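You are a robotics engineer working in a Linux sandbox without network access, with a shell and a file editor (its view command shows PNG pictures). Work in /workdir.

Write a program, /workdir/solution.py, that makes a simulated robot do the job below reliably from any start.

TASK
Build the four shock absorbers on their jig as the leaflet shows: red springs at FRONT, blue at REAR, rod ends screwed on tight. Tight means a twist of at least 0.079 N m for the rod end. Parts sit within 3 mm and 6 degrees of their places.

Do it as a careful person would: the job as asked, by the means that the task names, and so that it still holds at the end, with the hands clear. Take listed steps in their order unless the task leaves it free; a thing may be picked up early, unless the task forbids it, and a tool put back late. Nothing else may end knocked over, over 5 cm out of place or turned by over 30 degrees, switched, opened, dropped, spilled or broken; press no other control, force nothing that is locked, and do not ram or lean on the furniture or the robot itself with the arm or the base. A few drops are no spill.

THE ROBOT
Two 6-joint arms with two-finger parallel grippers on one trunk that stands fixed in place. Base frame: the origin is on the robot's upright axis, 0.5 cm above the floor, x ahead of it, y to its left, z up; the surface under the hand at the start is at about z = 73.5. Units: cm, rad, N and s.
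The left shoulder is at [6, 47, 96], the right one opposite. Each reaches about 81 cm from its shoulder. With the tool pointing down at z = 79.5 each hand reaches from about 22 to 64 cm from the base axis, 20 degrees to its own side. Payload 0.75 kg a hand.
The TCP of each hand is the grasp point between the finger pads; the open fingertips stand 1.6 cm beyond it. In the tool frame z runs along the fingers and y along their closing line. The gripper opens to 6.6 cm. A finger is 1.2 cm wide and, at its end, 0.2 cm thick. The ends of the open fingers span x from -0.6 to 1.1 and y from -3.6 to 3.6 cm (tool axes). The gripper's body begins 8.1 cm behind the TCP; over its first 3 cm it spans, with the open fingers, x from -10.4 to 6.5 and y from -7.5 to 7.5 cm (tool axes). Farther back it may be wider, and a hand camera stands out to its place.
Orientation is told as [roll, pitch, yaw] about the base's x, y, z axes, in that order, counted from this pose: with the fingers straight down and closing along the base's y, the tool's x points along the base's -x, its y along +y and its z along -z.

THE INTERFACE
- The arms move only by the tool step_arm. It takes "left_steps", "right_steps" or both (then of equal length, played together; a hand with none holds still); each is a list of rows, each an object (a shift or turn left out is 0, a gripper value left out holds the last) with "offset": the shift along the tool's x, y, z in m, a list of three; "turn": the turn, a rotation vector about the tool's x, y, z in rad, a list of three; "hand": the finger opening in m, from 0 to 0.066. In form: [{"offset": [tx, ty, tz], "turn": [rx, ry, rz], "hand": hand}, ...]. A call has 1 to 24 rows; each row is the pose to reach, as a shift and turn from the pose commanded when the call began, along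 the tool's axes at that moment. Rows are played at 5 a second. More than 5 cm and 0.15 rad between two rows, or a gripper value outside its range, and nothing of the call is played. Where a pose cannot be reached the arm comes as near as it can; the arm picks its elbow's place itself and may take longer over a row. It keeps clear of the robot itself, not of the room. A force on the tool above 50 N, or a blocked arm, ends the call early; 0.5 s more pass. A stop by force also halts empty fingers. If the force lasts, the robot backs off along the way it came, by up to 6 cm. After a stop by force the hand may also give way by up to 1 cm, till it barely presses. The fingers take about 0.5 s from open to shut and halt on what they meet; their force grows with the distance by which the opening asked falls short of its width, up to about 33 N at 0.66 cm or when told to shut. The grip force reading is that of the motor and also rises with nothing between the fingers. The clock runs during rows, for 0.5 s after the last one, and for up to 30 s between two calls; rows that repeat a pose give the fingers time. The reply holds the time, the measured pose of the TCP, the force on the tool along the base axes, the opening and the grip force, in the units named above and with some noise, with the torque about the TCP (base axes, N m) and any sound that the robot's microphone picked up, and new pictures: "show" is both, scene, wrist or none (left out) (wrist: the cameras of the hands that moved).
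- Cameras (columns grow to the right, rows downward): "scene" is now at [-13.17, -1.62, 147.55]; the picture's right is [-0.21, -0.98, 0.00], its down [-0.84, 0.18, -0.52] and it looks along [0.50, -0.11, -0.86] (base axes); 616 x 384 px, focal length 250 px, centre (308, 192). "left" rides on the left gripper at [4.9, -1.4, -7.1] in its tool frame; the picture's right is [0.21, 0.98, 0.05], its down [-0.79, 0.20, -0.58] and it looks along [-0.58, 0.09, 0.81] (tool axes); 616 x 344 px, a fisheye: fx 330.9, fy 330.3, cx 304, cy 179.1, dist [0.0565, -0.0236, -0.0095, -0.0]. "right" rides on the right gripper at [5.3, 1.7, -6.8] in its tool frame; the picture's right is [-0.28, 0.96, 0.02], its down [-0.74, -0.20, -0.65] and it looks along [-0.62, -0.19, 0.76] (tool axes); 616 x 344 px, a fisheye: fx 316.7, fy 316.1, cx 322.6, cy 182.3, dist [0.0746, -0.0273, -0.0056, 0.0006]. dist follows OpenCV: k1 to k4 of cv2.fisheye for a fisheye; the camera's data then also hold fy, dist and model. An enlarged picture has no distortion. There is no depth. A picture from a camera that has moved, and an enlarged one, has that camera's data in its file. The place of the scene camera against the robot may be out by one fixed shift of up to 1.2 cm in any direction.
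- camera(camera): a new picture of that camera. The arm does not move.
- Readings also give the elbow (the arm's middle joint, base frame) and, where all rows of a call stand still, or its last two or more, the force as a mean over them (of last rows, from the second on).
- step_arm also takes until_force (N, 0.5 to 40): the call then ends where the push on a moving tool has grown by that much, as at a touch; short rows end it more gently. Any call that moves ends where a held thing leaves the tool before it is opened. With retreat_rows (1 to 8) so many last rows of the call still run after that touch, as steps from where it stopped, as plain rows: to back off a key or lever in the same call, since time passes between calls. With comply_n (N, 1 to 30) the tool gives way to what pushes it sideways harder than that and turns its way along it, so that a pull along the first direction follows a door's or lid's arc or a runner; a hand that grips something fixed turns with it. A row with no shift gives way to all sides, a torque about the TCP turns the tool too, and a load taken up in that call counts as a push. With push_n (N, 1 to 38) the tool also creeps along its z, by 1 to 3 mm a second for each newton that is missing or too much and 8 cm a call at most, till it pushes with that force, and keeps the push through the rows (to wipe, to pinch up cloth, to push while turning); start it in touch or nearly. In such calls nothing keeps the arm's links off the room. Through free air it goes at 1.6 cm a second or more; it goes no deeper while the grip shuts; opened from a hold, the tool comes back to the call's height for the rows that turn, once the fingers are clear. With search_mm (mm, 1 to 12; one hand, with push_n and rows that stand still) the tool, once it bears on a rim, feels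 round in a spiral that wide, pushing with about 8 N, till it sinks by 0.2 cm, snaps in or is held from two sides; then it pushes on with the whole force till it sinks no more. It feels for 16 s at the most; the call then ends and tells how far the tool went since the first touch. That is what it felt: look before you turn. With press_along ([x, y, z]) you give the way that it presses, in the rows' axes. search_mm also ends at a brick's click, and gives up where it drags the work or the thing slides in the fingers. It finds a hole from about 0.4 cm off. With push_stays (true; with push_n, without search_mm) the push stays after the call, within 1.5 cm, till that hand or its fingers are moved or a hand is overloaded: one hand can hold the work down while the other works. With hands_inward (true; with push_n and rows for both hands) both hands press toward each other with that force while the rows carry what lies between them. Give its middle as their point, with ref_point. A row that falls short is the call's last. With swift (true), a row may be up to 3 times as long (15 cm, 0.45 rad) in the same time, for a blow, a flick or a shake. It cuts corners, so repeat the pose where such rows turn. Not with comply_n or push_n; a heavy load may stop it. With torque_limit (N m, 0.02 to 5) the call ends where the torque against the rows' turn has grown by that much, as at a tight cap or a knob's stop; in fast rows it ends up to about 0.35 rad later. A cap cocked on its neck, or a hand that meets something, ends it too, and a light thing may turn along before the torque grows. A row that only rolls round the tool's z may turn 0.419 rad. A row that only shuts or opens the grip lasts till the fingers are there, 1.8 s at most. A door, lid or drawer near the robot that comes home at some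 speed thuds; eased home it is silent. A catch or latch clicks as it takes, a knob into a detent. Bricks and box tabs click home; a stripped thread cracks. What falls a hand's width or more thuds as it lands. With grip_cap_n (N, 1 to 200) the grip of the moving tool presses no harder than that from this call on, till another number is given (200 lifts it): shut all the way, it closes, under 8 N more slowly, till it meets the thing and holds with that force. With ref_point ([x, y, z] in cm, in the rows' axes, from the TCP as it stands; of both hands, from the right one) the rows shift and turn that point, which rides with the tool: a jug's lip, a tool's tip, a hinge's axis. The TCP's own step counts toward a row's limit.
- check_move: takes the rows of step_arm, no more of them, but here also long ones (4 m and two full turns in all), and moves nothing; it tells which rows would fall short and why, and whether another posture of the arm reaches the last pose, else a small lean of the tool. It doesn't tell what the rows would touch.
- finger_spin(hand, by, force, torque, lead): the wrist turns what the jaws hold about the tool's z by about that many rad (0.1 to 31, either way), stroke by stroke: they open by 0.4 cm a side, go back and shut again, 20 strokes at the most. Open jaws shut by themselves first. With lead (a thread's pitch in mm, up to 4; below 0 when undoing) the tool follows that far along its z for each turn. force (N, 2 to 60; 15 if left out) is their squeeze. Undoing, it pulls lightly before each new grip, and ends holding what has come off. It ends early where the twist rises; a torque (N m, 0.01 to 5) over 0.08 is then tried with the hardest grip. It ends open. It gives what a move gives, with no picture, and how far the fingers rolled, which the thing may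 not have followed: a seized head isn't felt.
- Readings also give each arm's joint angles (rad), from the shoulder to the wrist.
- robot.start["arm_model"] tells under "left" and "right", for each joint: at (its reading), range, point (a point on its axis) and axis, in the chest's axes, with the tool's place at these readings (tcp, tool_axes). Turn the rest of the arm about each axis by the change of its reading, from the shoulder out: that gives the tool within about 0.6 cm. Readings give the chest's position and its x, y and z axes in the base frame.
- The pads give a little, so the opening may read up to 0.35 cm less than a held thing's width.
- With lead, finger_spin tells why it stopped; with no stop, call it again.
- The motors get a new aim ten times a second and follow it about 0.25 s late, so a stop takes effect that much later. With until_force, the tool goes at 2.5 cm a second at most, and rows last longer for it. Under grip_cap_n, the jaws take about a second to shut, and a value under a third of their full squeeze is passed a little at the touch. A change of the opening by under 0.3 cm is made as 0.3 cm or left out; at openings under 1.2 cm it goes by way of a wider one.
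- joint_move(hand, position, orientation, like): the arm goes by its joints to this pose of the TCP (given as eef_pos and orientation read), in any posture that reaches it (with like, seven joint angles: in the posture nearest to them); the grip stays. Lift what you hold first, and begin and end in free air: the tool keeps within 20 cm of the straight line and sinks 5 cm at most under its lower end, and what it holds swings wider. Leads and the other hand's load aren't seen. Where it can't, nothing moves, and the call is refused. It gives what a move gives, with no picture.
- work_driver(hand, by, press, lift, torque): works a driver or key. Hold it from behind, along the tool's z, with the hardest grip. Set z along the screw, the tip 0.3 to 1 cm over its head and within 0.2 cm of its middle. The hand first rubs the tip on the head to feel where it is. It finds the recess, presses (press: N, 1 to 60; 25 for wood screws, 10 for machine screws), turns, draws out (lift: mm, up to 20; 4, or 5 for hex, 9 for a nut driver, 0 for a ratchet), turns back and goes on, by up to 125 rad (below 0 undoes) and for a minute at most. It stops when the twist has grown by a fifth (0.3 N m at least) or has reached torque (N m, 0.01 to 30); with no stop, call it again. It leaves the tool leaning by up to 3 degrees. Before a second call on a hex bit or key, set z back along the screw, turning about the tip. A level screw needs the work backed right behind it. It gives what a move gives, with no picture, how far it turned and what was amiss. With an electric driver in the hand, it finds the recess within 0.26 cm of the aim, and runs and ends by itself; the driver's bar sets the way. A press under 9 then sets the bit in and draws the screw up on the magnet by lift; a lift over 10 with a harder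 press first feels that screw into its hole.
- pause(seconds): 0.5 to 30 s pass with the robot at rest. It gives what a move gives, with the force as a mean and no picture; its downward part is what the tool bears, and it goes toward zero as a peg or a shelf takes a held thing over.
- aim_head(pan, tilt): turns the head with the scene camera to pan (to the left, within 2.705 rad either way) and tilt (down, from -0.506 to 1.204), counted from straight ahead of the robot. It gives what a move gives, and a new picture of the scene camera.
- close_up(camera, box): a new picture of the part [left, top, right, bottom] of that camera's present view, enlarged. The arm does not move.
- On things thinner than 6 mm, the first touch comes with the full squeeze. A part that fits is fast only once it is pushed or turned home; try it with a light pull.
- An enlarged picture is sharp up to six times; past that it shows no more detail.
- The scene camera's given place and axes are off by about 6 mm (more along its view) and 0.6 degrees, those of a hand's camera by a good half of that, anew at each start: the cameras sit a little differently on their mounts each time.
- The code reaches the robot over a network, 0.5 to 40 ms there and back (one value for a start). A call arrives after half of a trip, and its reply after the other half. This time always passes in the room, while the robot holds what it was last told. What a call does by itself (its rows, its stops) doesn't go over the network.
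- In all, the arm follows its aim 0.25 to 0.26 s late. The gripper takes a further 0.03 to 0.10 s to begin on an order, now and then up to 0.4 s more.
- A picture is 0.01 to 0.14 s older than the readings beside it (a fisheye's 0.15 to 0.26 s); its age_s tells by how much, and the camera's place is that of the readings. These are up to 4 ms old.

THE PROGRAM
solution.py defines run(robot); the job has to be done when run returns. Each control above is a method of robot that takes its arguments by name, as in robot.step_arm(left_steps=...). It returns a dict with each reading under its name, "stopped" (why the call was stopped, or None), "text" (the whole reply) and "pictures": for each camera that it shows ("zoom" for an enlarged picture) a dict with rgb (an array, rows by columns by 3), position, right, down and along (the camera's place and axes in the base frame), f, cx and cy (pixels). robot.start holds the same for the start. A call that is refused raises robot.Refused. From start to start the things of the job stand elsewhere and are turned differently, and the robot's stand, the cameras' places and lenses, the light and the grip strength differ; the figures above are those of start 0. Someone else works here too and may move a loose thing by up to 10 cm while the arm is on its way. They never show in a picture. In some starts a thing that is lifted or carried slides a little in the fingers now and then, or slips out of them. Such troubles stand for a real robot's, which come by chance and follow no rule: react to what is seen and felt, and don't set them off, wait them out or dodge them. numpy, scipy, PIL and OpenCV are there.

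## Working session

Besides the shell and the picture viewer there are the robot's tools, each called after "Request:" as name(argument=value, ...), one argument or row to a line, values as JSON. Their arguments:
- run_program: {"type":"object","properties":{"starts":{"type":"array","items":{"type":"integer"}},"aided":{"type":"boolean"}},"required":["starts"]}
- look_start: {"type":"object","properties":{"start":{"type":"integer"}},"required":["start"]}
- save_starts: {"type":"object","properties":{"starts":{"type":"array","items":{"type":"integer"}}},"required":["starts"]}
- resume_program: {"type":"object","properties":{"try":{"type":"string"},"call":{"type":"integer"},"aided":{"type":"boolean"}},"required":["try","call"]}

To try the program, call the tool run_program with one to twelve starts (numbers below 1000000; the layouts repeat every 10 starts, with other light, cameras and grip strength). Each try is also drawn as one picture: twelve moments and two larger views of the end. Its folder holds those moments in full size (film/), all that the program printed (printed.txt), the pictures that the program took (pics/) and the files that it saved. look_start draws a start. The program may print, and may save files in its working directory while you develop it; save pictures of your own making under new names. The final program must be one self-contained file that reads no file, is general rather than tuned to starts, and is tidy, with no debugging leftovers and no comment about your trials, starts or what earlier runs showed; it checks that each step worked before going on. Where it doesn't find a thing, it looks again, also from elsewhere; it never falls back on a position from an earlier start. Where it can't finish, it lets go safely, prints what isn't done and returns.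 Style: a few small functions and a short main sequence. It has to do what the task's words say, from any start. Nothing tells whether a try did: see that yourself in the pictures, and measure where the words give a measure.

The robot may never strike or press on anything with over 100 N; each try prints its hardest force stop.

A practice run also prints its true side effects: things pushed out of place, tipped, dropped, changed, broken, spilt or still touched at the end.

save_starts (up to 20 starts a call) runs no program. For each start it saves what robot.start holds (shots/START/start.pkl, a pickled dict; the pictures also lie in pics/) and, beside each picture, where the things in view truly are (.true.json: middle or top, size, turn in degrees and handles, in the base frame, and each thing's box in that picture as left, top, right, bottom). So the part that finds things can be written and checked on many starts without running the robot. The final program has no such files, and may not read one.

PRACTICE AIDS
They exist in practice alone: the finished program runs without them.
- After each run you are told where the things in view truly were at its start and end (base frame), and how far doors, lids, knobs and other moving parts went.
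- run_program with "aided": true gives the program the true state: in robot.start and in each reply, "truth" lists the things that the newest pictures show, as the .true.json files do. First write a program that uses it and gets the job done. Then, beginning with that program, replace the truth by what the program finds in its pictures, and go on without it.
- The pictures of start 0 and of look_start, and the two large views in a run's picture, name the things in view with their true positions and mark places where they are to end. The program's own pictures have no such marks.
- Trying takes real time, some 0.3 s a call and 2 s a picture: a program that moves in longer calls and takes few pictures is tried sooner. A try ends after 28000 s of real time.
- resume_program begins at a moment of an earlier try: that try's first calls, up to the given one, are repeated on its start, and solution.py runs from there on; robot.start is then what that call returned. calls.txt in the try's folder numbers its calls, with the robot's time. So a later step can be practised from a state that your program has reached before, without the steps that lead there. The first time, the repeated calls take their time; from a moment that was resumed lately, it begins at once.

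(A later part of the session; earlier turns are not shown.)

```bash
cd /workdir; cat src/60_bench.py src/70_grasps.py src/75_handling.py src/78_fitting.py
```

```text
# ---------------------------------------------------------------- the bench and free paths

class Bench:
    """The robot and all that is known of the table before it."""

    def __init__(self, robot):
        self.arms = [Arm(robot, side) for side in ("left", "right")]
        for arm in self.arms:
            arm.jump(parked(arm))
        self.head = Head(robot)
        self.overview = self.head.panorama(WORK_AREA)
        self.jig = calibrate(self.arms, self.head, find_jig(self.overview))
        self.scale = self.jig.scale
        self.table = self.jig.point(-PLATE_THICKNESS)[2]
        self.loose, self.fixtures, self.stacks = [], [], [[] for _ in SOCKET_PLACES]

    def other(self, arm):
        return self.arms[arm is self.arms[0]]

    def things(self, but=()):
        everything = [self.jig, *self.fixtures, *self.loose, *itertools.chain(*self.stacks)]
        return [thing for thing in everything if thing not in but]

    def room(self, arm, width, things, load=None, beside=None):
        """A function that tells how much room the arm has in a posture, beside the other arm if given."""
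        obstacles = [thing.balls for thing in things]
        if beside is not None:
            obstacles.append(beside.balls(beside.posture, beside.fingers.shape.balls))
        obstacles, hand = np.vstack(obstacles), fingers_shape(width).balls
        if load is not None:
            hand = np.vstack([hand, load.balls])

        def clearance(q, tips_down=False):
            balls = arm.balls(q, hand)
            heights = balls[:, 2] - balls[:, 3] - self.table
            return min(gap(balls, obstacles), heights[balls[:, 3] > 0.7 * tips_down].min())
        return clearance

    def travel(self, arm, goal):
        """Takes the arm to a posture, lifting it as far as the way needs."""
        clearance = self.room(arm, arm.width, self.things(), arm.load, self.other(arm))
        ends = np.array([arm.tool[:3, 3], arm.forward(goal)[:3, 3]])

        def lifted(q, angle):
            return np.clip(q + angle * np.array([0, -1, 0, 0, np.cos(q[3]), 0]), arm.low + arm.offsets, arm.high + arm.offsets)

        def margin(route):
            samples = [q for a, b in zip(route, route[1:]) for q in np.linspace(a, b, int(25 * norm(b - a)) + 3)[1:]]
            return min(clearance(q) - min(3, 0.3 * norm(ends - arm.forward(q)[:3, 3], axis=1).min()) for q in samples)

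        routes = []
        for first, second in sorted(itertools.product((0, 0.12, 0.25, 0.45), repeat=2), key=sum):
            route = [lifted(q, angle) for q, angle in ((arm.posture, first), (goal, second)) if angle] + [goal]
            routes.append((margin([arm.posture, *route]), route))
            if routes[-1][0] > 0.3:
                break
        best, route = max(routes, key=lambda entry: entry[0])
        if best < -1:
            raise Setback(f"the {arm.side} arm finds no free way")
        for posture in route:
            arm.jump(posture)

    def watch(self, arm, point, azimuth, elevation=0.3, distance=28):
        """Brings the hand camera as near to that view of the point as it can get."""
        clearance = self.room(arm, arm.width, self.things(), beside=self.other(arm))
        changes = grid(span(3.1, 0.2), np.arange(0, 0.7, 0.15), np.arange(0, 41, 8))
        for change in changes[np.argsort(norm(changes * (1, 2, 0.025), axis=1))]:
            posture = arm.inverse(viewpoint(arm, point, *(change + (azimuth, elevation, distance))))
            if posture is not None and clearance(posture) > 4:
                self.travel(arm, posture)
                return arm.rest()
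        raise Setback(f"the {arm.side} camera gets no view")


# ---------------------------------------------------------------- choosing grasps

AZIMUTHS, LEANS = np.arange(24) * np.pi / 12, span(2.1, 0.15)
# For each kind of part: the height of the pinch, how far the fingertips reach past it, and the width.
HOLDS = {DAMPER: (5.6, 0.7, 2.0), COLLAR: (0.45, 0.3, 2.86), RED_SPRING: (5.4, 0.6, 2.6),
         BLUE_SPRING: (5.4, 0.6, 2.6), CUP: (0.55, 0.35, 2.8), ROD_END: (1.85, 0.35, 1.4)}


def opening(part):
    return HOLDS[part.shape][2] * part.scale + 1.3


def backed(tool, distance):
    return tool @ pose(-distance * UP)


def hand_at(part, azimuth, lean, height=None):
    """The tool pose that pinches the part on its axis."""
    usual, bite, _ = HOLDS[part.shape]
    axes = part.pose[:3, :3] @ leaning(azimuth, lean)
    return pose(part.point(height or usual) - axes @ (0.35 - 0.3 * axes[2, 0], 0, 1.6 - bite), axes)


def ease(arm, clearance, tools):
    """How freely the arm passes through the poses: 1 at best, below 0 where it cannot."""
    q, result = None, 1.0
    for tool in tools:
        q = arm.inverse(tool, q)
        if q is None or result < 0:
            return -1.0
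        margin = min(np.min(q - arm.offsets - arm.low), np.min(arm.high + arm.offsets - q))
        result = min(result, margin / 0.3 - 0.15, abs(q[4]) / 0.3 - 0.4, clearance(q, True) / 1.2 - 0.1)
    return result


def rate_grasps(arm, clearance, part, lift, height=None, among=True):
    """The ease of each azimuth and lean for coming to the part and lifting it so far."""
    rates = np.full((len(AZIMUTHS), len(LEANS)), -1.0)
    for i, j in np.argwhere(rates * among):
        tool = hand_at(part, AZIMUTHS[i], LEANS[j], height)
        if tool[2, 2] < 0.05 and abs(tool[2, 1]) < 0.14:
            rate = ease(arm, clearance, [tool, backed(tool, 5), raised(tool, lift)])
            rates[i, j] = rate * (1 - 0.3 * abs(np.arcsin(-tool[2, 0]) - 0.4))
    return rates


def best_grasp(rates):
    i, j = np.unravel_index(rates.argmax(), rates.shape)
    return AZIMUTHS[i], LEANS[j]


# ---------------------------------------------------------------- taking and leaving parts

def sight(arm, thing, radius, others=(), depth=0.0, sigma=(1, 1, 1, 0.01, 0.01, 0.1)):
    """The thing where this hand camera sees it."""
    view = arm.look(thing.middle, max(0.45 * thing.shape.height, 1.6) * thing.scale + radius + 0.4)
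    found, share = view.find(thing, radius, [arm.fingers, *others], depth, sigma=sigma)
    if share < 0.3:
        raise Setback(f"the {thing.shape.name} is not where it was expected")
    return found


def inspect_load(arm, radius=0.5):
    """Finds how the part sits in the fingers."""
    held = sight(arm, arm.held, radius, sigma=(0.2, 0.2, 0.2, 0.03, 0.03, 0.1))
    arm.load = held.at(inv(arm.tool) @ held.pose)


def take(bench, arm, part, grasp):
    """Comes up to the part, looking at it twice on the way, and shuts the fingers on it."""
    arm.grip(opening(part) + 1)
    bench.travel(arm, arm.inverse(backed(hand_at(part, *grasp), 5)))
    arm.rest()
    part = sight(arm, part, 1.5, depth=1)
    arm.slide(backed(hand_at(part, *grasp), 2.5))
    arm.grip(opening(part))
    part = sight(arm, part, 0.3)
    arm.settle(hand_at(part, *grasp))
    miss = (arm.tool - hand_at(part, *grasp))[:3, 3]  # dev
    arm.grip(0)
    print("take", arm.side, part.shape.name, np.degrees(grasp[:2]).round(), part.pose[:3, 3], "miss", miss, arm.width)  # dev
    if arm.width < 0.3:
        raise Setback(f"the {arm.side} hand missed the {part.shape.name}")
    arm.load = part.at(inv(arm.tool) @ part.pose)


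def pick(bench, arm, part, grasp):
    take(bench, arm, part, grasp)
    bench.loose.remove(part)
    arm.slide(raised(arm.tool, 3))
    inspect_load(arm)


def leave(arm, distance=4):
    """Lets go of the part and backs away from it."""
    part = arm.held
    arm.grip(opening(part))
    arm.load = None
    arm.slide(backed(arm.tool, distance), 1.5)
    return part


# ---------------------------------------------------------------- fitting parts

# Heights above the jig's plate: where each part's foot comes to sit, and where it first has to be steered in.
SEAT_HEIGHTS = {DAMPER: 0.1, COLLAR: 2.3, RED_SPRING: 3.2, BLUE_SPRING: 3.2, CUP: 8.7, ROD_END: 10.3}
MOUTH_HEIGHTS = {DAMPER: 1.3, COLLAR: 7.1, RED_SPRING: 7.1, BLUE_SPRING: 7.1, CUP: 10.7, ROD_END: 10.7}
ROD_TIP = 10.7


def seat_of(bench, shape, socket, height=None):
    place = SOCKET_PLACES[socket] + (SEAT_HEIGHTS[shape] if height is None else height) * UP
    return Thing(shape, bench.jig.pose @ pose(place * bench.scale, rot_z(np.pi / 2)), bench.scale)


def carrying(arm, frame):
    """The tool pose that brings the held part to the pose."""
    return frame @ inv(arm.load.pose)


def sight_mouth(bench, arm, camera, socket, mouth):
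    """The held part, and the mouth that it is to enter, as one of the hand cameras sees them."""
    held, stack = arm.held, bench.stacks[socket]
    view = camera.look((mouth + held.point(min(held.shape.height, 4))) / 2, 3.6 if stack else 5)
    hands = [arm.fingers, camera.fingers]
    held, share = view.find(held, 0.25 if camera is arm else 0.8, hands + stack, sigma=(0.2, 0.2, 0.2, 0.02, 0.02, 0.05))
    shift = held.middle - arm.held.middle
    around = [thing.at(moved(thing.pose, shift)) for thing in stack or [bench.jig]]
    top, top_share = view.find(around[-1], 0.6, [*hands, held, *around[:-1]], sigma=[0.2] * 3 + [0.004] * 3, centre=mouth)
    change = top.pose @ inv(around[-1].pose)
    if len(stack) > 1:
        damper = around[0].at(change @ around[0].pose)
        damper, _ = view.find(damper, 0.1, [*hands, held, top], sigma=(0.05, 0.05, 0.01, 0.001, 0.001, 0.001), centre=mouth)
        change = damper.pose @ inv(around[0].pose)
    return held, apply(change, mouth + shift), min(share, top_share)


def find_mouth(bench, arm, socket, height):
    """The point of the socket's axis at that height, measured against the held part by both hand cameras."""
    rough = seat_of(bench, DAMPER, socket, height).pose[:3, 3]
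    if bench.stacks[socket]:
        rough = bench.stacks[socket][0].point(height - SEAT_HEIGHTS[DAMPER])
    weights, sums = np.zeros((3, 3)), np.zeros(3)
    for camera in (arm, bench.other(arm)):
        held, mouth, share = sight_mouth(bench, arm, camera, socket, rough)
        if camera is arm:
            arm.load = held.at(inv(arm.tool) @ held.pose)
        ray = unit(mouth - (camera.tool @ camera.mount)[:3, 3])
        across = unit(np.cross(ray, UP))
        axes = np.array([across / 0.01, np.cross(ray, across) / (0.06 if camera is arm else 0.02), ray / 0.3])
        weights += share ** 2 * axes.T @ axes
        sums += share ** 2 * axes.T @ axes @ (mouth - held.pose[:3, 3])
        print("   ", camera.side[0], held.pose[:3, 3] - mouth, round(share, 2), end="")  # dev
    print("  =>", -np.linalg.solve(weights, sums), "tilt", np.degrees(tilt(arm.held.pose)).round(1), SPY.n)  # dev
    return arm.held.pose[:3, 3] + np.linalg.solve(weights, sums)


def steer_in(bench, arm, socket, axes):
    """Lowers the held part onto its mouth, lifting and aiming again until it goes in. Returns the mouth's pose."""
    height, depth = MOUTH_HEIGHTS[arm.load.shape], 0.25 if arm.load.shape is ROD_END else 0.6
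    mouth = pose(find_mouth(bench, arm, socket, height), axes)
    for _ in range(8):
        arm.settle(carrying(arm, raised(mouth, 0.3)), 0.1, 3)
        mouth = pose(find_mouth(bench, arm, socket, height), axes)
        if norm((arm.held.pose - mouth)[:2, 3]) > 0.13:
            continue
        arm.slide(carrying(arm, raised(mouth, -depth - 0.2)), 0.25, free=False)
        miss = arm.held.pose[:3, 3] - find_mouth(bench, arm, socket, height)
        print("  peck", (arm.held.pose - mouth)[:3, 3])  # dev
        if miss[2] < -0.6 * depth and norm(miss[:2]) < 0.25:
            return pose(arm.held.pose[:3, 3] - miss, axes)
    raise Setback(f"the {arm.load.shape.name} does not go in")


def fit(bench, arm, socket, turns=AZIMUTHS):
    """Brings the held part over the socket and lowers it into its place."""
    shape, stack, scale = arm.load.shape, bench.stacks[socket], bench.scale
    clearance = bench.room(arm, opening(arm.load), bench.things(stack))
    above = (ROD_TIP if stack else SOCKET_HEIGHT) + 1.5
    heights = [above, MOUTH_HEIGHTS[shape], max(SEAT_HEIGHTS[shape], 5.5 * (shape is COLLAR))]

    def tools(turn):
        path = [carrying(arm, seat_of(bench, shape, socket, height).pose @ pose(rotation=rot_z(turn))) for height in heights]
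        return [*path, backed(path[-1], 4)]

    turn = max(turns, key=lambda turn: ease(arm, clearance, tools(turn)) + 0.1 * ease(arm, clearance, tools(turn - 1)[-1:]) + 0.1 * ease(arm, clearance, tools(turn - 0.5)[-1:]))
    path = tools(turn)
    print("fit", arm.side, shape.name, socket, "ease", round(ease(arm, clearance, path), 2), "az", np.degrees(heading(path[0][:, 0])).round(), arm.inverse(path[1]))  # dev
    if ease(arm, clearance, path) <= 0:
        raise Setback(f"the {arm.side} arm cannot bring the {shape.name} to its place")
    mouth = path[1] @ arm.load.pose
    bench.travel(arm, arm.inverse(raised(path[0], 1)))
    other = bench.other(arm)
    side = path[0][:3, 1] * np.sign(path[0][:3, 1] @ (other.shoulder - mouth[:3, 3]))
    bench.watch(other, mouth[:3, 3], heading(side), 0.15 if stack else 0.3, 22)
    arm.slide(path[0])
    if stack and MOUTH_HEIGHTS[shape] < ROD_TIP:
        tip = pose(find_mouth(bench, arm, socket, ROD_TIP), mouth[:3, :3])
        arm.slide(carrying(arm, raised(tip, 0.5)))
        arm.slide(carrying(arm, raised(tip, -2.6)))
    mouth = steer_in(bench, arm, socket, mouth[:3, :3])
    if shape is not ROD_END:
        depths = np.linspace(SEAT_HEIGHTS[shape] + 0.6 * (shape is COLLAR), heights[-1], 4) - heights[1]
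        goals = [carrying(arm, raised(mouth, depth * scale - 0.1)) for depth in depths]
        goal = next((tool for tool in goals if ease(arm, clearance, [tool, backed(tool, 4)]) > 0.2), goals[-1])
        arm.slide(goal, 0.5, free=False)
        print("  down", (arm.tool - goal)[:3, 3])  # dev


# ---------------------------------------------------------------- dampers

def meeting_place(bench):
    return np.array([34, -2, bench.table + 13])


def present(bench, arm):
    """Holds the damper upright between the arms."""
    clearance = bench.room(arm, arm.width, bench.things(), arm.load)
    tools = [carrying(arm, pose(meeting_place(bench), rot_z(turn))) for turn in AZIMUTHS]
    tool = max(tools, key=lambda tool: ease(arm, clearance, [tool]) + 0.3 * tool[1, 0] * arm.outward)
    bench.travel(arm, arm.inverse(tool))


def read_eye(bench, arm):
    """Has the other hand's camera tell which way the eye of the held damper is turned."""
    other = bench.other(arm)
    bench.watch(other, arm.held.point(1), heading(other.shoulder - arm.held.middle), 0.0, 21)
    view = other.look(arm.held.point(1.5), 3)
    held, _ = view.find(arm.held, 1, [arm.fingers], sigma=(0.3, 0.3, 0.3, 0.01, 0.01, 0.001))
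    fits = [view.fit(held.at(held.pose @ pose(rotation=rot_z(turn))), [arm.fingers], sigma=(0.1, 0.1, 0.1, 0.01, 0.01, 0.2))
            for turn in AZIMUTHS[:12]]
    held, share = max(fits, key=lambda fit: fit[1])
    rec("eye", view=pack(view), found=pt(held), share=share, cam=other.side)  # dev
    print("eye", np.array([f[1] for f in fits]))  # dev
    arm.load = arm.load.at(arm.load.pose @ pose(rotation=rot_z(heading((inv(arm.held.pose) @ held.pose)[:, 0]))))


def hand_over(bench, giver, wishes, height):
    """Passes the damper to the other hand, in a grasp that rates well among the wishes."""
    taker, options = bench.other(giver), []
    own = bench.room(giver, opening(giver.load), bench.things(), giver.load)
    for turn in AZIMUTHS:
        part = giver.load.at(pose(meeting_place(bench), rot_z(turn)))
        tool = carrying(giver, part.pose)
        rate = ease(giver, own, [tool, backed(tool, 6)])
        if rate > 0 and tool[1, 0] * giver.outward > 0.3 * norm(tool[:2, 0]):
            hand = Thing(Shape("hand", [np.zeros(7)], [], giver.balls(giver.inverse(tool), fingers_shape(opening(part)).balls)), pose(), 1)
            rates = rate_grasps(taker, bench.room(taker, opening(part), [*bench.things(), hand]), part, 0, height, wishes > 0)
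            rates = np.minimum(np.minimum(rates, rate), wishes) + 0.1 * (rates + wishes - 2)
            options.append((rates.max(), tool, best_grasp(rates)))
    rate, tool, grasp = max(options, key=lambda option: option[0])
    print("hand over", round(rate, 2))  # dev
    bench.travel(giver, giver.inverse(tool))
    giver.rest()
    take(bench, taker, giver.held, (*grasp, height))
    leave(giver, 8)
    inspect_load(taker)
```

```bash
cd /workdir; cat dev/spy.py dev/exp.py dev/m3.py dev/res.py dev/lib.py dev/cal6.py; ls runs; ls runs/020_start5; cat runs/020_start5/printed.txt | head -120
```

```text
# ---- development only
import pickle, time, traceback
REC = []; LIMIT = 600; IDLE = 90
def rec(tag, **kw):
    REC.append(dict(tag=tag, call=SPY.n, clock=SPY.clock, **kw))
class Spy:
    def __init__(s, robot):
        s._r = robot; s.start = robot.start; s.Refused = robot.Refused; s.n = 0; s.truth = []; s.clock = 0; s.seen = []; s.calls = []
    def __getattr__(s, name):
        def call(**kw):
            s.n += 1; s.last = time.time(); r = getattr(s._r, name)(**kw); s.clock = r.get('clock', s.clock)
            if r.get('pictures') and r.get('truth') is not None: s.truth = r['truth']; s.seen += r['truth']
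            if name == 'close_up': s.cam = kw['camera']
            else: s.calls.append((s.n, name, kw, {k: v for k, v in r.items() if k not in ('pictures', 'truth')}))
            return r
        return call
def pack(v):
    if not hasattr(v, 'packed'): v.packed = dict(png=cv2.imencode('.jpg', v.rgb, [cv2.IMWRITE_JPEG_QUALITY, 95, cv2.IMWRITE_JPEG_SAMPLING_FACTOR, cv2.IMWRITE_JPEG_SAMPLING_FACTOR_444])[1], f=v.focal, cx=v.centre[0], cy=v.centre[1], camera=v.camera.copy())
    return v.packed
def pt(t): return (t.shape.name if t.shape.name != 'fingers' else 2 * abs(t.shape.edges[80, 1]) + .02, t.pose.copy(), t.scale)
_find = View.find
def find_spy(s, thing, radius, others=(), depth=0.0, **o):
    r = _find(s, thing, radius, others, depth, **o)
    rec('find', view=pack(s), cam=SPY.cam, thing=pt(thing), found=pt(r[0]), share=r[1], others=[pt(t) for t in others], radius=radius, depth=depth, o=o, truth=SPY.truth)
    return r
View.find = find_spy
def state(b):
    arms = [{k: (pt(v) if isinstance(v, Thing) else v) for k, v in vars(a).items() if k not in ('robot', 'reply')} for a in b.arms]
    return pickle.dumps(dict(arms=arms, lens=b.head.lens, cam=b.head.whole.camera, jig=pt(b.jig), table=b.table, loose=[pt(t) for t in b.loose], fixtures=[pt(t) for t in b.fixtures], stacks=[[pt(t) for t in s] for s in b.stacks], n=SPY.n))
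def mark(b, name): rec('mark', name=name, state=state(b)); print('--', name, 'call', SPY.n, 't', round(SPY.clock))
def ut(p): return p and Thing({s.name: s for s in globals().values() if isinstance(s, Shape)}[p[0]] if isinstance(p[0], str) else fingers_shape(p[0]), p[1].copy(), p[2])
def restore(robot, text):
    import base64, zlib
    s = pickle.loads(zlib.decompress(base64.b64decode(text))); b = Bench.__new__(Bench); b.arms = []; SPY.n = s['n']; r = robot.start
    for d in s['arms']:
        a = Arm.__new__(Arm); vars(a).update(d); a.robot = robot; a.load = ut(a.load); a.reply = r; a.lens['rgb'] = np.zeros((344, 616, 3), np.uint8); b.arms.append(a)
    b.head = Head.__new__(Head); b.head.robot = robot; b.head.lens = s['lens']; s['lens']['rgb'] = np.full((384, 616, 3), 128, np.uint8); b.head.whole = View(s['lens'], s['cam'])
    b.jig = ut(s['jig']); b.scale = b.jig.scale; b.table = s['table']; b.loose = [ut(p) for p in s['loose']]; b.fixtures = [ut(p) for p in s['fixtures']]; b.stacks = [[ut(p) for p in x] for x in s['stacks']]
    return b
def run(robot):
    global SPY
    np.set_printoptions(precision=2, suppress=True, linewidth=200)
    SPY = Spy(robot); t0 = time.time()
    SPY.last = t0
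    import threading, _thread, os
    def dog():
        stop = threading.Event()
        while time.time() - SPY.last < IDLE and time.time() - t0 < LIMIT: stop.wait(2)
        _thread.interrupt_main(); stop.wait(20); os._exit(1)
    threading.Thread(target=dog, daemon=True).start()
    try: main(SPY)
    except BaseException: print(traceback.format_exc()[-700:])
    finally:
        pickle.dump((REC, SPY.calls), open('log.pkl', 'wb')); print('real time', round(time.time() - t0), 'cpu', round(time.process_time()), 'sim', round(SPY.clock))
NAMES={'damper':DAMPER,'preload collar':COLLAR,'red coil spring':RED_SPRING,'blue coil spring':BLUE_SPRING,'yellow spring cup':CUP,'rod end':ROD_END}
def from_truth(b,robot):
    for t in {(t['name'],*t['centre']):t for t in robot.start['truth']+robot.seen}.values():
        if t['name'] in NAMES and not t['tilt']:
            b.loose.append(Thing(NAMES[t['name']],pose((*t['centre'][:2],t['foot_top_z'][0]),rot_z(np.radians(t['yaw']))),b.scale))
    z=min(t.pose[2,3] for t in b.loose); print('table',round(b.table,2),z,len(b.loose))
    for t in b.loose: t.pose[2,3]+=b.table-z
def shot(tag,cam,point,r,**kw):
    v=cam.look(point,r); rec(tag,view=pack(v),point=point,side=getattr(cam,'side','scene'),**kw); return v
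def seat_rates(b,arm,shape,k,h=None):
    s=seat_of(b,shape,k,max(SEAT_HEIGHTS[shape],5.5*(shape is COLLAR)))
    return rate_grasps(arm,b.room(arm,opening(s),b.things(b.stacks[k])),s,3 if shape is DAMPER else 13-SEAT_HEIGHTS[shape],h)
def done(b,arm,k):
    p=leave(arm); o=b.other(arm); st=b.stacks[k]
    e=seat_of(b,p.shape,k); v=o.look(e.middle,6); f,q=v.find(e,.8,[arm.fingers,*st],sigma=[.2]*3+[.01]*3); print('seated',(f.pose-e.pose)[:3,3],round(q,2))
    st.append(e); b.travel(arm,parked(arm)); b.travel(o,parked(o)); mark(b,p.shape.name)
def main(robot):
    b=Bench(robot); from_truth(b,robot); L,R=b.arms; k=3
    for t in b.loose: t.pose=b.overview.find(t,2,sigma=(1,1,.01,.001,.001,.001))[0].pose; t.pose[2,3]=b.table+.62*(t.shape is DAMPER)
    REC.clear(); print([(np.degrees(a.offsets),a.shift) for a in b.arms]); mark(b,'calibrated')
    p=min((t for t in b.loose if t.shape is DAMPER),key=lambda t:norm(t.middle-L.shoulder))
    r=rate_grasps(L,b.room(L,opening(p),b.things([p])),p,3); pick(b,L,p,best_grasp(r*(LEANS>.7)))
    present(b,L); read_eye(b,L); mark(b,'eye')
    w=seat_rates(b,R,DAMPER,k,3.2); hand_over(b,L,np.maximum(w,np.roll(w,12,0)),3.2); L.grip(6.6); b.travel(L,parked(L)); mark(b,'handed')
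    fit(b,R,k,(0,np.pi)); done(b,R,k)
    for shape in (COLLAR,BLUE_SPRING,CUP):
        p=min((t for t in b.loose if t.shape is shape),key=lambda t:norm(t.middle-R.shoulder))
        r=rate_grasps(R,b.room(R,opening(p),b.things([p])),p,3); r=np.minimum(r,seat_rates(b,R,shape,k).max(0))+.1*r; print(r.max())
        pick(b,R,p,best_grasp(r)); fit(b,R,k); done(b,R,k)
# usage: res.py runprefix markname -> dev/state.py
import sys,pickle,glob,zlib,base64
d=sorted(glob.glob('/workdir/runs/'+sys.argv[1]+'*/log.pkl'))[-1]; R,C=pickle.load(open(d,'rb'))
m=[r for r in R if r['tag']=='mark' and r['name']==sys.argv[2]][-1]; s=pickle.loads(m['state'])
for l in [s['lens']]+[a['lens'] for a in s['arms']]: l['rgb']=None
open('/workdir/dev/state.py','w').write('STATE=%r\n'%base64.b64encode(zlib.compress(pickle.dumps(s))))
print('try',d.split('/')[-2],'call',s['n'])
import glob,sys,pickle,time
for f in sorted(glob.glob('/workdir/src/[0-8]*.py')): exec(compile(open(f).read(),f,'exec'))
from tile import tile
np.set_printoptions(precision=3,suppress=True,linewidth=200)
def camT(p): return pose(p['position'],Rotation.from_matrix(np.c_[p['right'],p['down'],p['along']]).as_matrix())
def draw(v,things,others=(),gain=1.4,crop=None,k=1,col=(0,255,0)):
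    im=np.clip(v.rgb[:,:,::-1]*gain,0,255).astype(np.uint8).copy()
    U=np.vstack([v.project(v.outline(t,[o for o in others if o is not t])[0]) for t in things]) if things else np.zeros((0,2))
    if crop and len(U):
        c=np.clip((U.min(0)+U.max(0))/2,crop/2,v.size-crop/2); o=(c-crop/2).astype(int); im=im[o[1]:o[1]+crop,o[0]:o[0]+crop]; U=U-o
    if k!=1: im=cv2.resize(im,None,fx=k,fy=k,interpolation=cv2.INTER_CUBIC if k>1 else cv2.INTER_AREA); U=(U+.5)*k-.5
    im=im.copy()
    for u in U:
        if 0<=u[0]<im.shape[1]-1 and 0<=u[1]<im.shape[0]-1: im[int(u[1]+.5),int(u[0]+.5)]=col
    return im
def outline_all(v,thing):
    edges = thing.shape.edges
    points = apply(thing.pose, edges[:, :3] * thing.scale)
    tangents, radius = edges[:, 3:6] @ thing.pose[:3, :3].T, edges[:, 6:] * thing.scale
    toward = v.camera[:3, 3] - points
    toward -= tangents * np.sum(toward * tangents, 1, keepdims=True)
    ratio = np.clip(radius / norm(toward, axis=1, keepdims=True), -1, 1)
    points += radius * (np.cross(tangents, unit(toward)) * np.sqrt(1 - ratio ** 2) + unit(toward) * ratio)
    return points,tangents
def shapefit(build,g,free,obs,widths=(6,4,2.5,1.5,1,1),extra=None,sig=None,gsig=0.3):
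    """obs: list of dict(v,T,s,arg,others)"""
    g=np.array(g,float); free=list(free); nf=len(free); g0=g.copy()
    for w in widths:
        A=[];b=[]
        for i,o in enumerate(obs):
            v=o['v']; t=Thing(build(g,o.get('arg')),o['T'],o['s']); P,Tn=outline_all(v,t)
            keep=v.shows(v.project(P))&~v.hidden(P,[t,*o.get('others',())]); P=P[keep]; N=v.normals(P,Tn[keep]); U=v.project(P)
            off,st=v.crossings(U,N,int(3*w)+1); m=st*np.exp(-.5*(off/w)**2); j=m.argmax(1); k=np.arange(len(j)); d=off[k,j]; wt=np.sqrt(m[k,j]/(1+(d/(0.4*w))**2))/(0.4*w)
            sl=np.array([np.sum((v.project(P+1e-3*a)-U)*N,1) for a in np.eye(3)]).T/1e-3
            J=np.zeros((len(P),nf+6*len(obs))); J[:,nf+6*i:nf+6*i+6]=np.c_[sl,np.cross(P-o['T'][:3,3],sl)]
            for c,f in enumerate(free):
                g2=g.copy(); g2[f]+=1e-4; P2=outline_all(v,Thing(build(g2,o.get('arg')),o['T'],o['s']))[0][keep]; J[:,c]=np.sum((P2-P)*sl,1)/1e-4
            A.append(J*wt[:,None]); b.append(d*wt); o['q']=m[k,j].mean(); o['res']=np.median(abs(d[m[k,j]>.3]))
            Z=np.zeros((6,J.shape[1])); Z[:,nf+6*i:nf+6*i+6]=np.diag(1/np.array(sig or [1,1,1,.1,.1,.1])); A.append(Z); b.append(np.zeros(6))
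        Z=np.zeros((nf,J.shape[1])); Z[:,:nf]=np.eye(nf)/gsig; A.append(Z); b.append((g0-g)[free]/gsig)
        x=np.linalg.lstsq(np.vstack(A),np.concatenate(b),rcond=None)[0]; g[free]+=x[:nf]
        for i,o in enumerate(obs): o['T']=moved(o['T'],x[nf+6*i:nf+6*i+3],x[nf+6*i+3:nf+6*i+6])
    return g
def load(d=''):
    d=sorted(glob.glob('/workdir/runs/'+d+'*/log.pkl'))[-1]; return pickle.load(open(d,'rb'))
def unpack(p): return View(dict(p,rgb=cv2.imdecode(p['png'],1)),p['camera'].copy())
def gm(v,g=.7): return np.clip(255*(v.rgb[:,:,::-1]/255.)**g,0,255).astype(np.uint8)

SH={s.name:s for s in list(globals().values()) if isinstance(s,Shape)}
def ut(p): return p and Thing(SH[p[0]] if isinstance(p[0],str) else fingers_shape(p[0]),p[1].copy(),p[2])
def show(recs,out='a.png',cols=5,size=400,gain=1.4,key='found',dots=True):
    ims=[]
    for r in recs:
        v=unpack(r['view']); th=[ut(r[key])] if key in r and dots else []
        im=draw(v,th,[ut(o) for o in r.get('others',())],gain=gain,k=size/v.size.max())
        if r.get('cam',r.get('side'))!='scene': im=im[::-1,::-1].copy()
        cv2.putText(im,'%d %s %.2f'%(r['call'],r.get('cam',r.get('side',''))[:1],r.get('share',0)),(3,14),0,.5,(255,0,255),1); ims.append(im)
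    tile(ims,out,cols)
def pan(s):
    p=pickle.load(open('/workdir/dev/pans.pkl','rb'))[s]; return View(dict(p,rgb=cv2.imread(f'/workdir/dev/pan{s}.png')[:,:,::-1].copy()),p['camera'].copy()),p['truth']
import json
def pic(f):
    p=json.load(open(f[:-4]+'.json')); p['rgb']=cv2.imread(f)[:,:,::-1].copy(); return p
class Replay:
    def __init__(s,d): s.f=[f for f in sorted(glob.glob('/workdir/runs/'+d+'/pics/*.png')) if '/000_' not in f]
    def aim_head(s,**k): return {'pictures':{'scene':pic(s.f.pop(0))}}
    def close_up(s,**k): return {'pictures':{'zoom':pic(s.f.pop(0))}}
from lib import *
def restore(R,name):
    s=pickle.loads([r for r in R if r['tag']=='mark' and r['name']==name][-1]['state']); b=Bench.__new__(Bench); b.arms=[]
    for d in s['arms']:
        a=Arm.__new__(Arm); vars(a).update(d); a.load=ut(a.load); b.arms.append(a)
    b.jig=ut(s['jig']); b.scale=b.jig.scale; b.table=s['table']; b.loose=[ut(p) for p in s['loose']]; b.fixtures=[ut(p) for p in s['fixtures']]; b.stacks=[[ut(p) for p in x] for x in s['stacks']]; b.s=s
    return b
def sightings(R,C,b):
    out=[[],[]]; by={}
    for r in R:
        if r['tag']=='find' and r['thing'][0]=='jig' and r['radius']==8: by.setdefault(r['call'],[]).append(r)
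    for n,rs in by.items():
        r=max(rs,key=lambda r:r['share']); v=unpack(r['view']); i=r['cam']=='right'; a=b.arms[i]
        a.note([c for c in C if c[0]<n][-1][3]); seen,sh=v.fit(ut(r['found']),[ut(o) for o in r['others']],sigma=[5]*6)
        out[i].append((a.reading,inv(seen.pose)@v.camera,sh,seen.scale))
    return out
if __name__=='__main__':
    R,C=load(sys.argv[1]); b=restore(R,'calibrated'); S=sightings(R,C,b)
    print('head',b.s['cam'][:3,3]-b.s['lens']['position'],np.degrees(rotvec(b.s['cam']@inv(camera_pose(b.s['lens'])))))
    for a,s in zip(b.arms,S):
        print(a.side,np.degrees(a.offsets),a.shoulder,a.links)
        for q,cam,sh,sc in s:
            cam=b.jig.pose@pose(cam[:3,3]*b.scale/sc,cam[:3,:3]); m=inv(a.forward(q+a.offsets))@cam@inv(a.mount)
            print('  ',q.round(2),round(sh,2),m[:3,3].round(2),np.degrees(rotvec(m)).round(2),(a.forward(q+a.offsets)-a.forward(q))[:3,3].round(2))
002_start1
003_start0
004_start0
004_start1
004_start2
004_start3
004_start4
004_start5
004_start6
004_start7
004_start8
004_start9
005_start0
006_start0
007_start0
008_start0
008_start3
008_start4
009_start0
010_start0
011_start0
012_start0
014_start11
015_start3
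016_start5
017_start5
018_start1
018_start6
019_start1
019_start16
020_start5
calls.txt
film
film.png
log.pkl
pics
printed.txt
solution.py
jig [50.4  -5.27 74.37] 0.996 [6, 6] 1.85
table 73.79 73.4 16
[(array([-0.24, -0.29,  0.16,  3.24,  0.23, -2.26]), array([ 0.02, -0.31, -0.08])), (array([ 0.26, -0.  , -0.02,  2.54, -4.31,  0.27]), array([-0.27, -0.26,  0.31]))]
-- calibrated call 61 t 59
take left damper [180.  43.] [38.04 18.46 74.23] miss [-0.03 -0.01 -0.04] 1.84
eye [0.61 0.59 0.58 0.58 0.55 0.57 0.59 0.57 0.54 0.52 0.61 0.62]
-- eye call 79 t 82
hand over -0.16
take right damper [180.  69.] [33.7  -1.84 86.76] miss [ 0.02 -0.    0.03] 1.86
-- handed call 95 t 102
fit right damper 3 ease 0.28 az -93.0 [ 0.27  1.09  1.4  -1.54 -1.11  0.7 ]
    r [ 0.01 -0.25  1.51] 0.65    l [-0.05 -0.09  1.51] 0.67  => [ 0.04 -0.12  1.48] tilt 0.5 101
    r [-0.1  -0.09  0.16] 0.6    l [-0.2  -0.05  0.18] 0.64  => [-0.09 -0.08  0.14] tilt 0.2 106
    r [-0.03 -0.08 -0.7 ] 0.54    l [-0.18  0.03 -0.66] 0.64  => [-0.02 -0.01 -0.71] tilt 0.3 109
  peck [ 0.02 -0.06 -0.7 ]
  down [0.   0.06 0.13]
seated [ 0.17 -0.11  0.12] 0.62
-- damper call 115 t 129
1.0835078780248384
take right collar [180.  26.] [ 26.68 -31.23  73.77] miss [-0.04  0.08 -0.01] 2.78
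fit right collar 3 ease 1.0 az -92.0 [ 0.48  0.88  1.2   0.51  0.9  -1.36]
    r [-0.04 -0.17  1.35] 0.65    l [-0.15 -0.08  1.32] 0.65  => [-0.02 -0.11  1.32] tilt 0.3 134
    r [-0.07 -0.09  0.98] 0.7    l [-0.21  0.06  0.93] 0.6  => [-0.05  0.02  0.9 ] tilt 0.2 138
    r [-0.05 -0.12  0.32] 0.65    l [-0.36  0.04  0.3 ] 0.66  => [-0.03 -0.04  0.25] tilt 0.3 142
    r [ 0.   -0.11 -0.76] 0.74    l [-0.27  0.02 -0.67] 0.68  => [ 0.01 -0.05 -0.72] tilt 0.2 145
  peck [ 0.03 -0.06 -0.79]
  down [-0.02  0.04 -0.08]
seated [-0.13  0.01  0.16] 0.85
-- collar call 151 t 171
0.15274866441739898
Traceback (most recent call last):
  File "solution.py", line 1093, in run
    try: main(SPY)
         ~~~~^^^^^
  File "solution.py", line 1125, in main
    pick(b,R,p,best_grasp(r)); fit(b,R,k); done(b,R,k)
    ~~~~^^^^^^^^^^^^^^^^^^^^^
  File "solution.py", line 871, in pick
    take(bench, arm, part, grasp)
    ~~~~^^^^^^^^^^^^^^^^^^^^^^^^^
  File "solution.py", line 860, in take
    part = sight(arm, part, 0.3)
  File "solution.py", line 842, in sight
    raise Setback(f"the {thing.shape.name} is not where it was expected")
<run_path>.Setback: the blue spring is not where it was expected

real time 144 cpu 18 sim 180
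```

View /workdir/runs/020_start5/film.png

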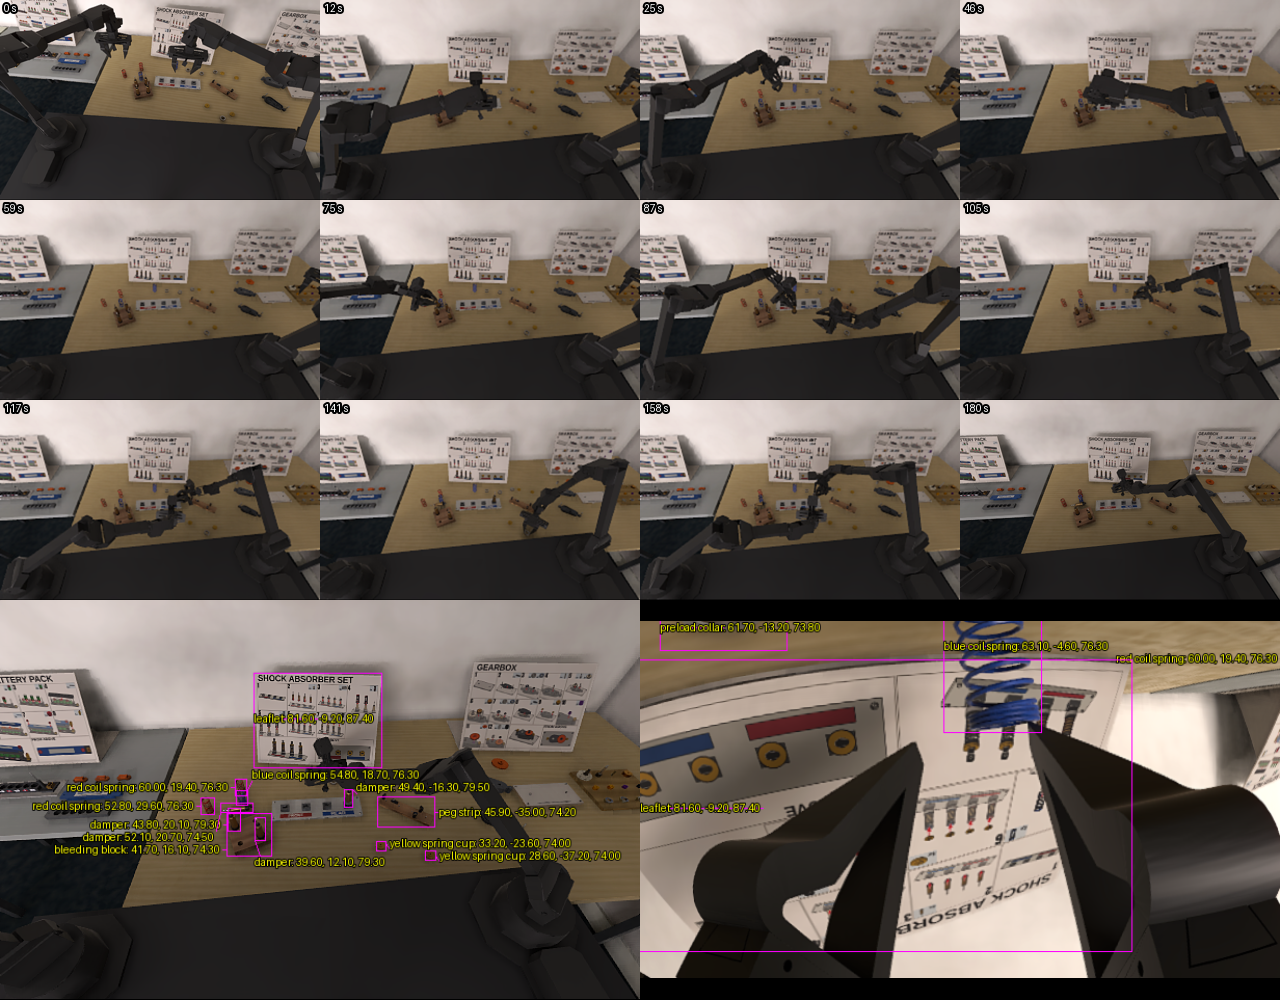

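```bash
cd /workdir/dev; timeout 100 python3 cal6.py 020; nproc; free -g; sed -n 95,160p ../runs/020_start5/calls.txt | cut -c1-220
```

```text
head [0.259 0.094 0.766] [0.127 0.278 0.283]
left [-0.242 -0.292  0.16   3.242  0.23  -2.263] [ 6.   47.   96.02] [np.float64(30.580552643796352), np.float64(30.002081594449407), np.float64(19.981286244884238)]
right [ 0.257 -0.004 -0.021  2.54  -4.307  0.268] [  6.   -47.    96.02] [np.float64(30.588345819936062), np.float64(29.998741640275515), np.float64(19.97259622582903)]
2
               total        used        free      shared  buff/cache   available
Mem:               3           0           3           0           0           3
Swap:              0           0           0
95 102.3 s joint_move
96 105.0 s joint_move
97 108.1 s joint_move
98 109.2 s pause
99 110.5 s step_arm
100 110.5 s close_up
101 110.7 s close_up
102 112.3 s step_arm
103 113.5 s step_arm
104 114.6 s step_arm
105 114.6 s close_up
106 114.8 s close_up
107 117.0 s step_arm
108 117.0 s close_up
109 117.2 s close_up
110 118.7 s step_arm
111 119.9 s step_arm
112 121.6 s step_arm
113 121.7 s close_up
114 125.6 s joint_move
115 128.8 s joint_move
116 130.4 s step_arm
117 133.0 s joint_move
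118 134.0 s pause
119 134.0 s close_up
120 135.7 s step_arm
121 136.9 s step_arm
122 136.9 s close_up
123 138.8 s step_arm
124 139.9 s step_arm
125 141.0 s step_arm
126 142.8 s step_arm
127 142.8 s close_up
128 144.8 s joint_move
129 145.7 s joint_move
130 149.1 s joint_move
131 150.2 s pause
132 151.5 s step_arm
133 151.5 s close_up
134 151.7 s close_up
135 153.2 s step_arm
136 154.9 s step_arm
137 155.0 s close_up
138 155.1 s close_up
139 156.6 s step_arm
140 157.8 s step_arm
141 157.8 s close_up
142 157.9 s close_up
143 160.0 s step_arm
144 160.0 s close_up
145 160.2 s close_up
146 162.9 s step_arm
147 163.8 s step_arm
148 165.6 s step_arm
149 165.6 s close_up
150 167.9 s joint_move
151 171.1 s joint_move
152 172.5 s step_arm
153 175.2 s joint_move
154 176.1 s joint_move
155 177.1 s pause
156 177.1 s close_up
157 179.0 s step_arm
158 180.1 s step_arm
159 180.2 s close_up
```

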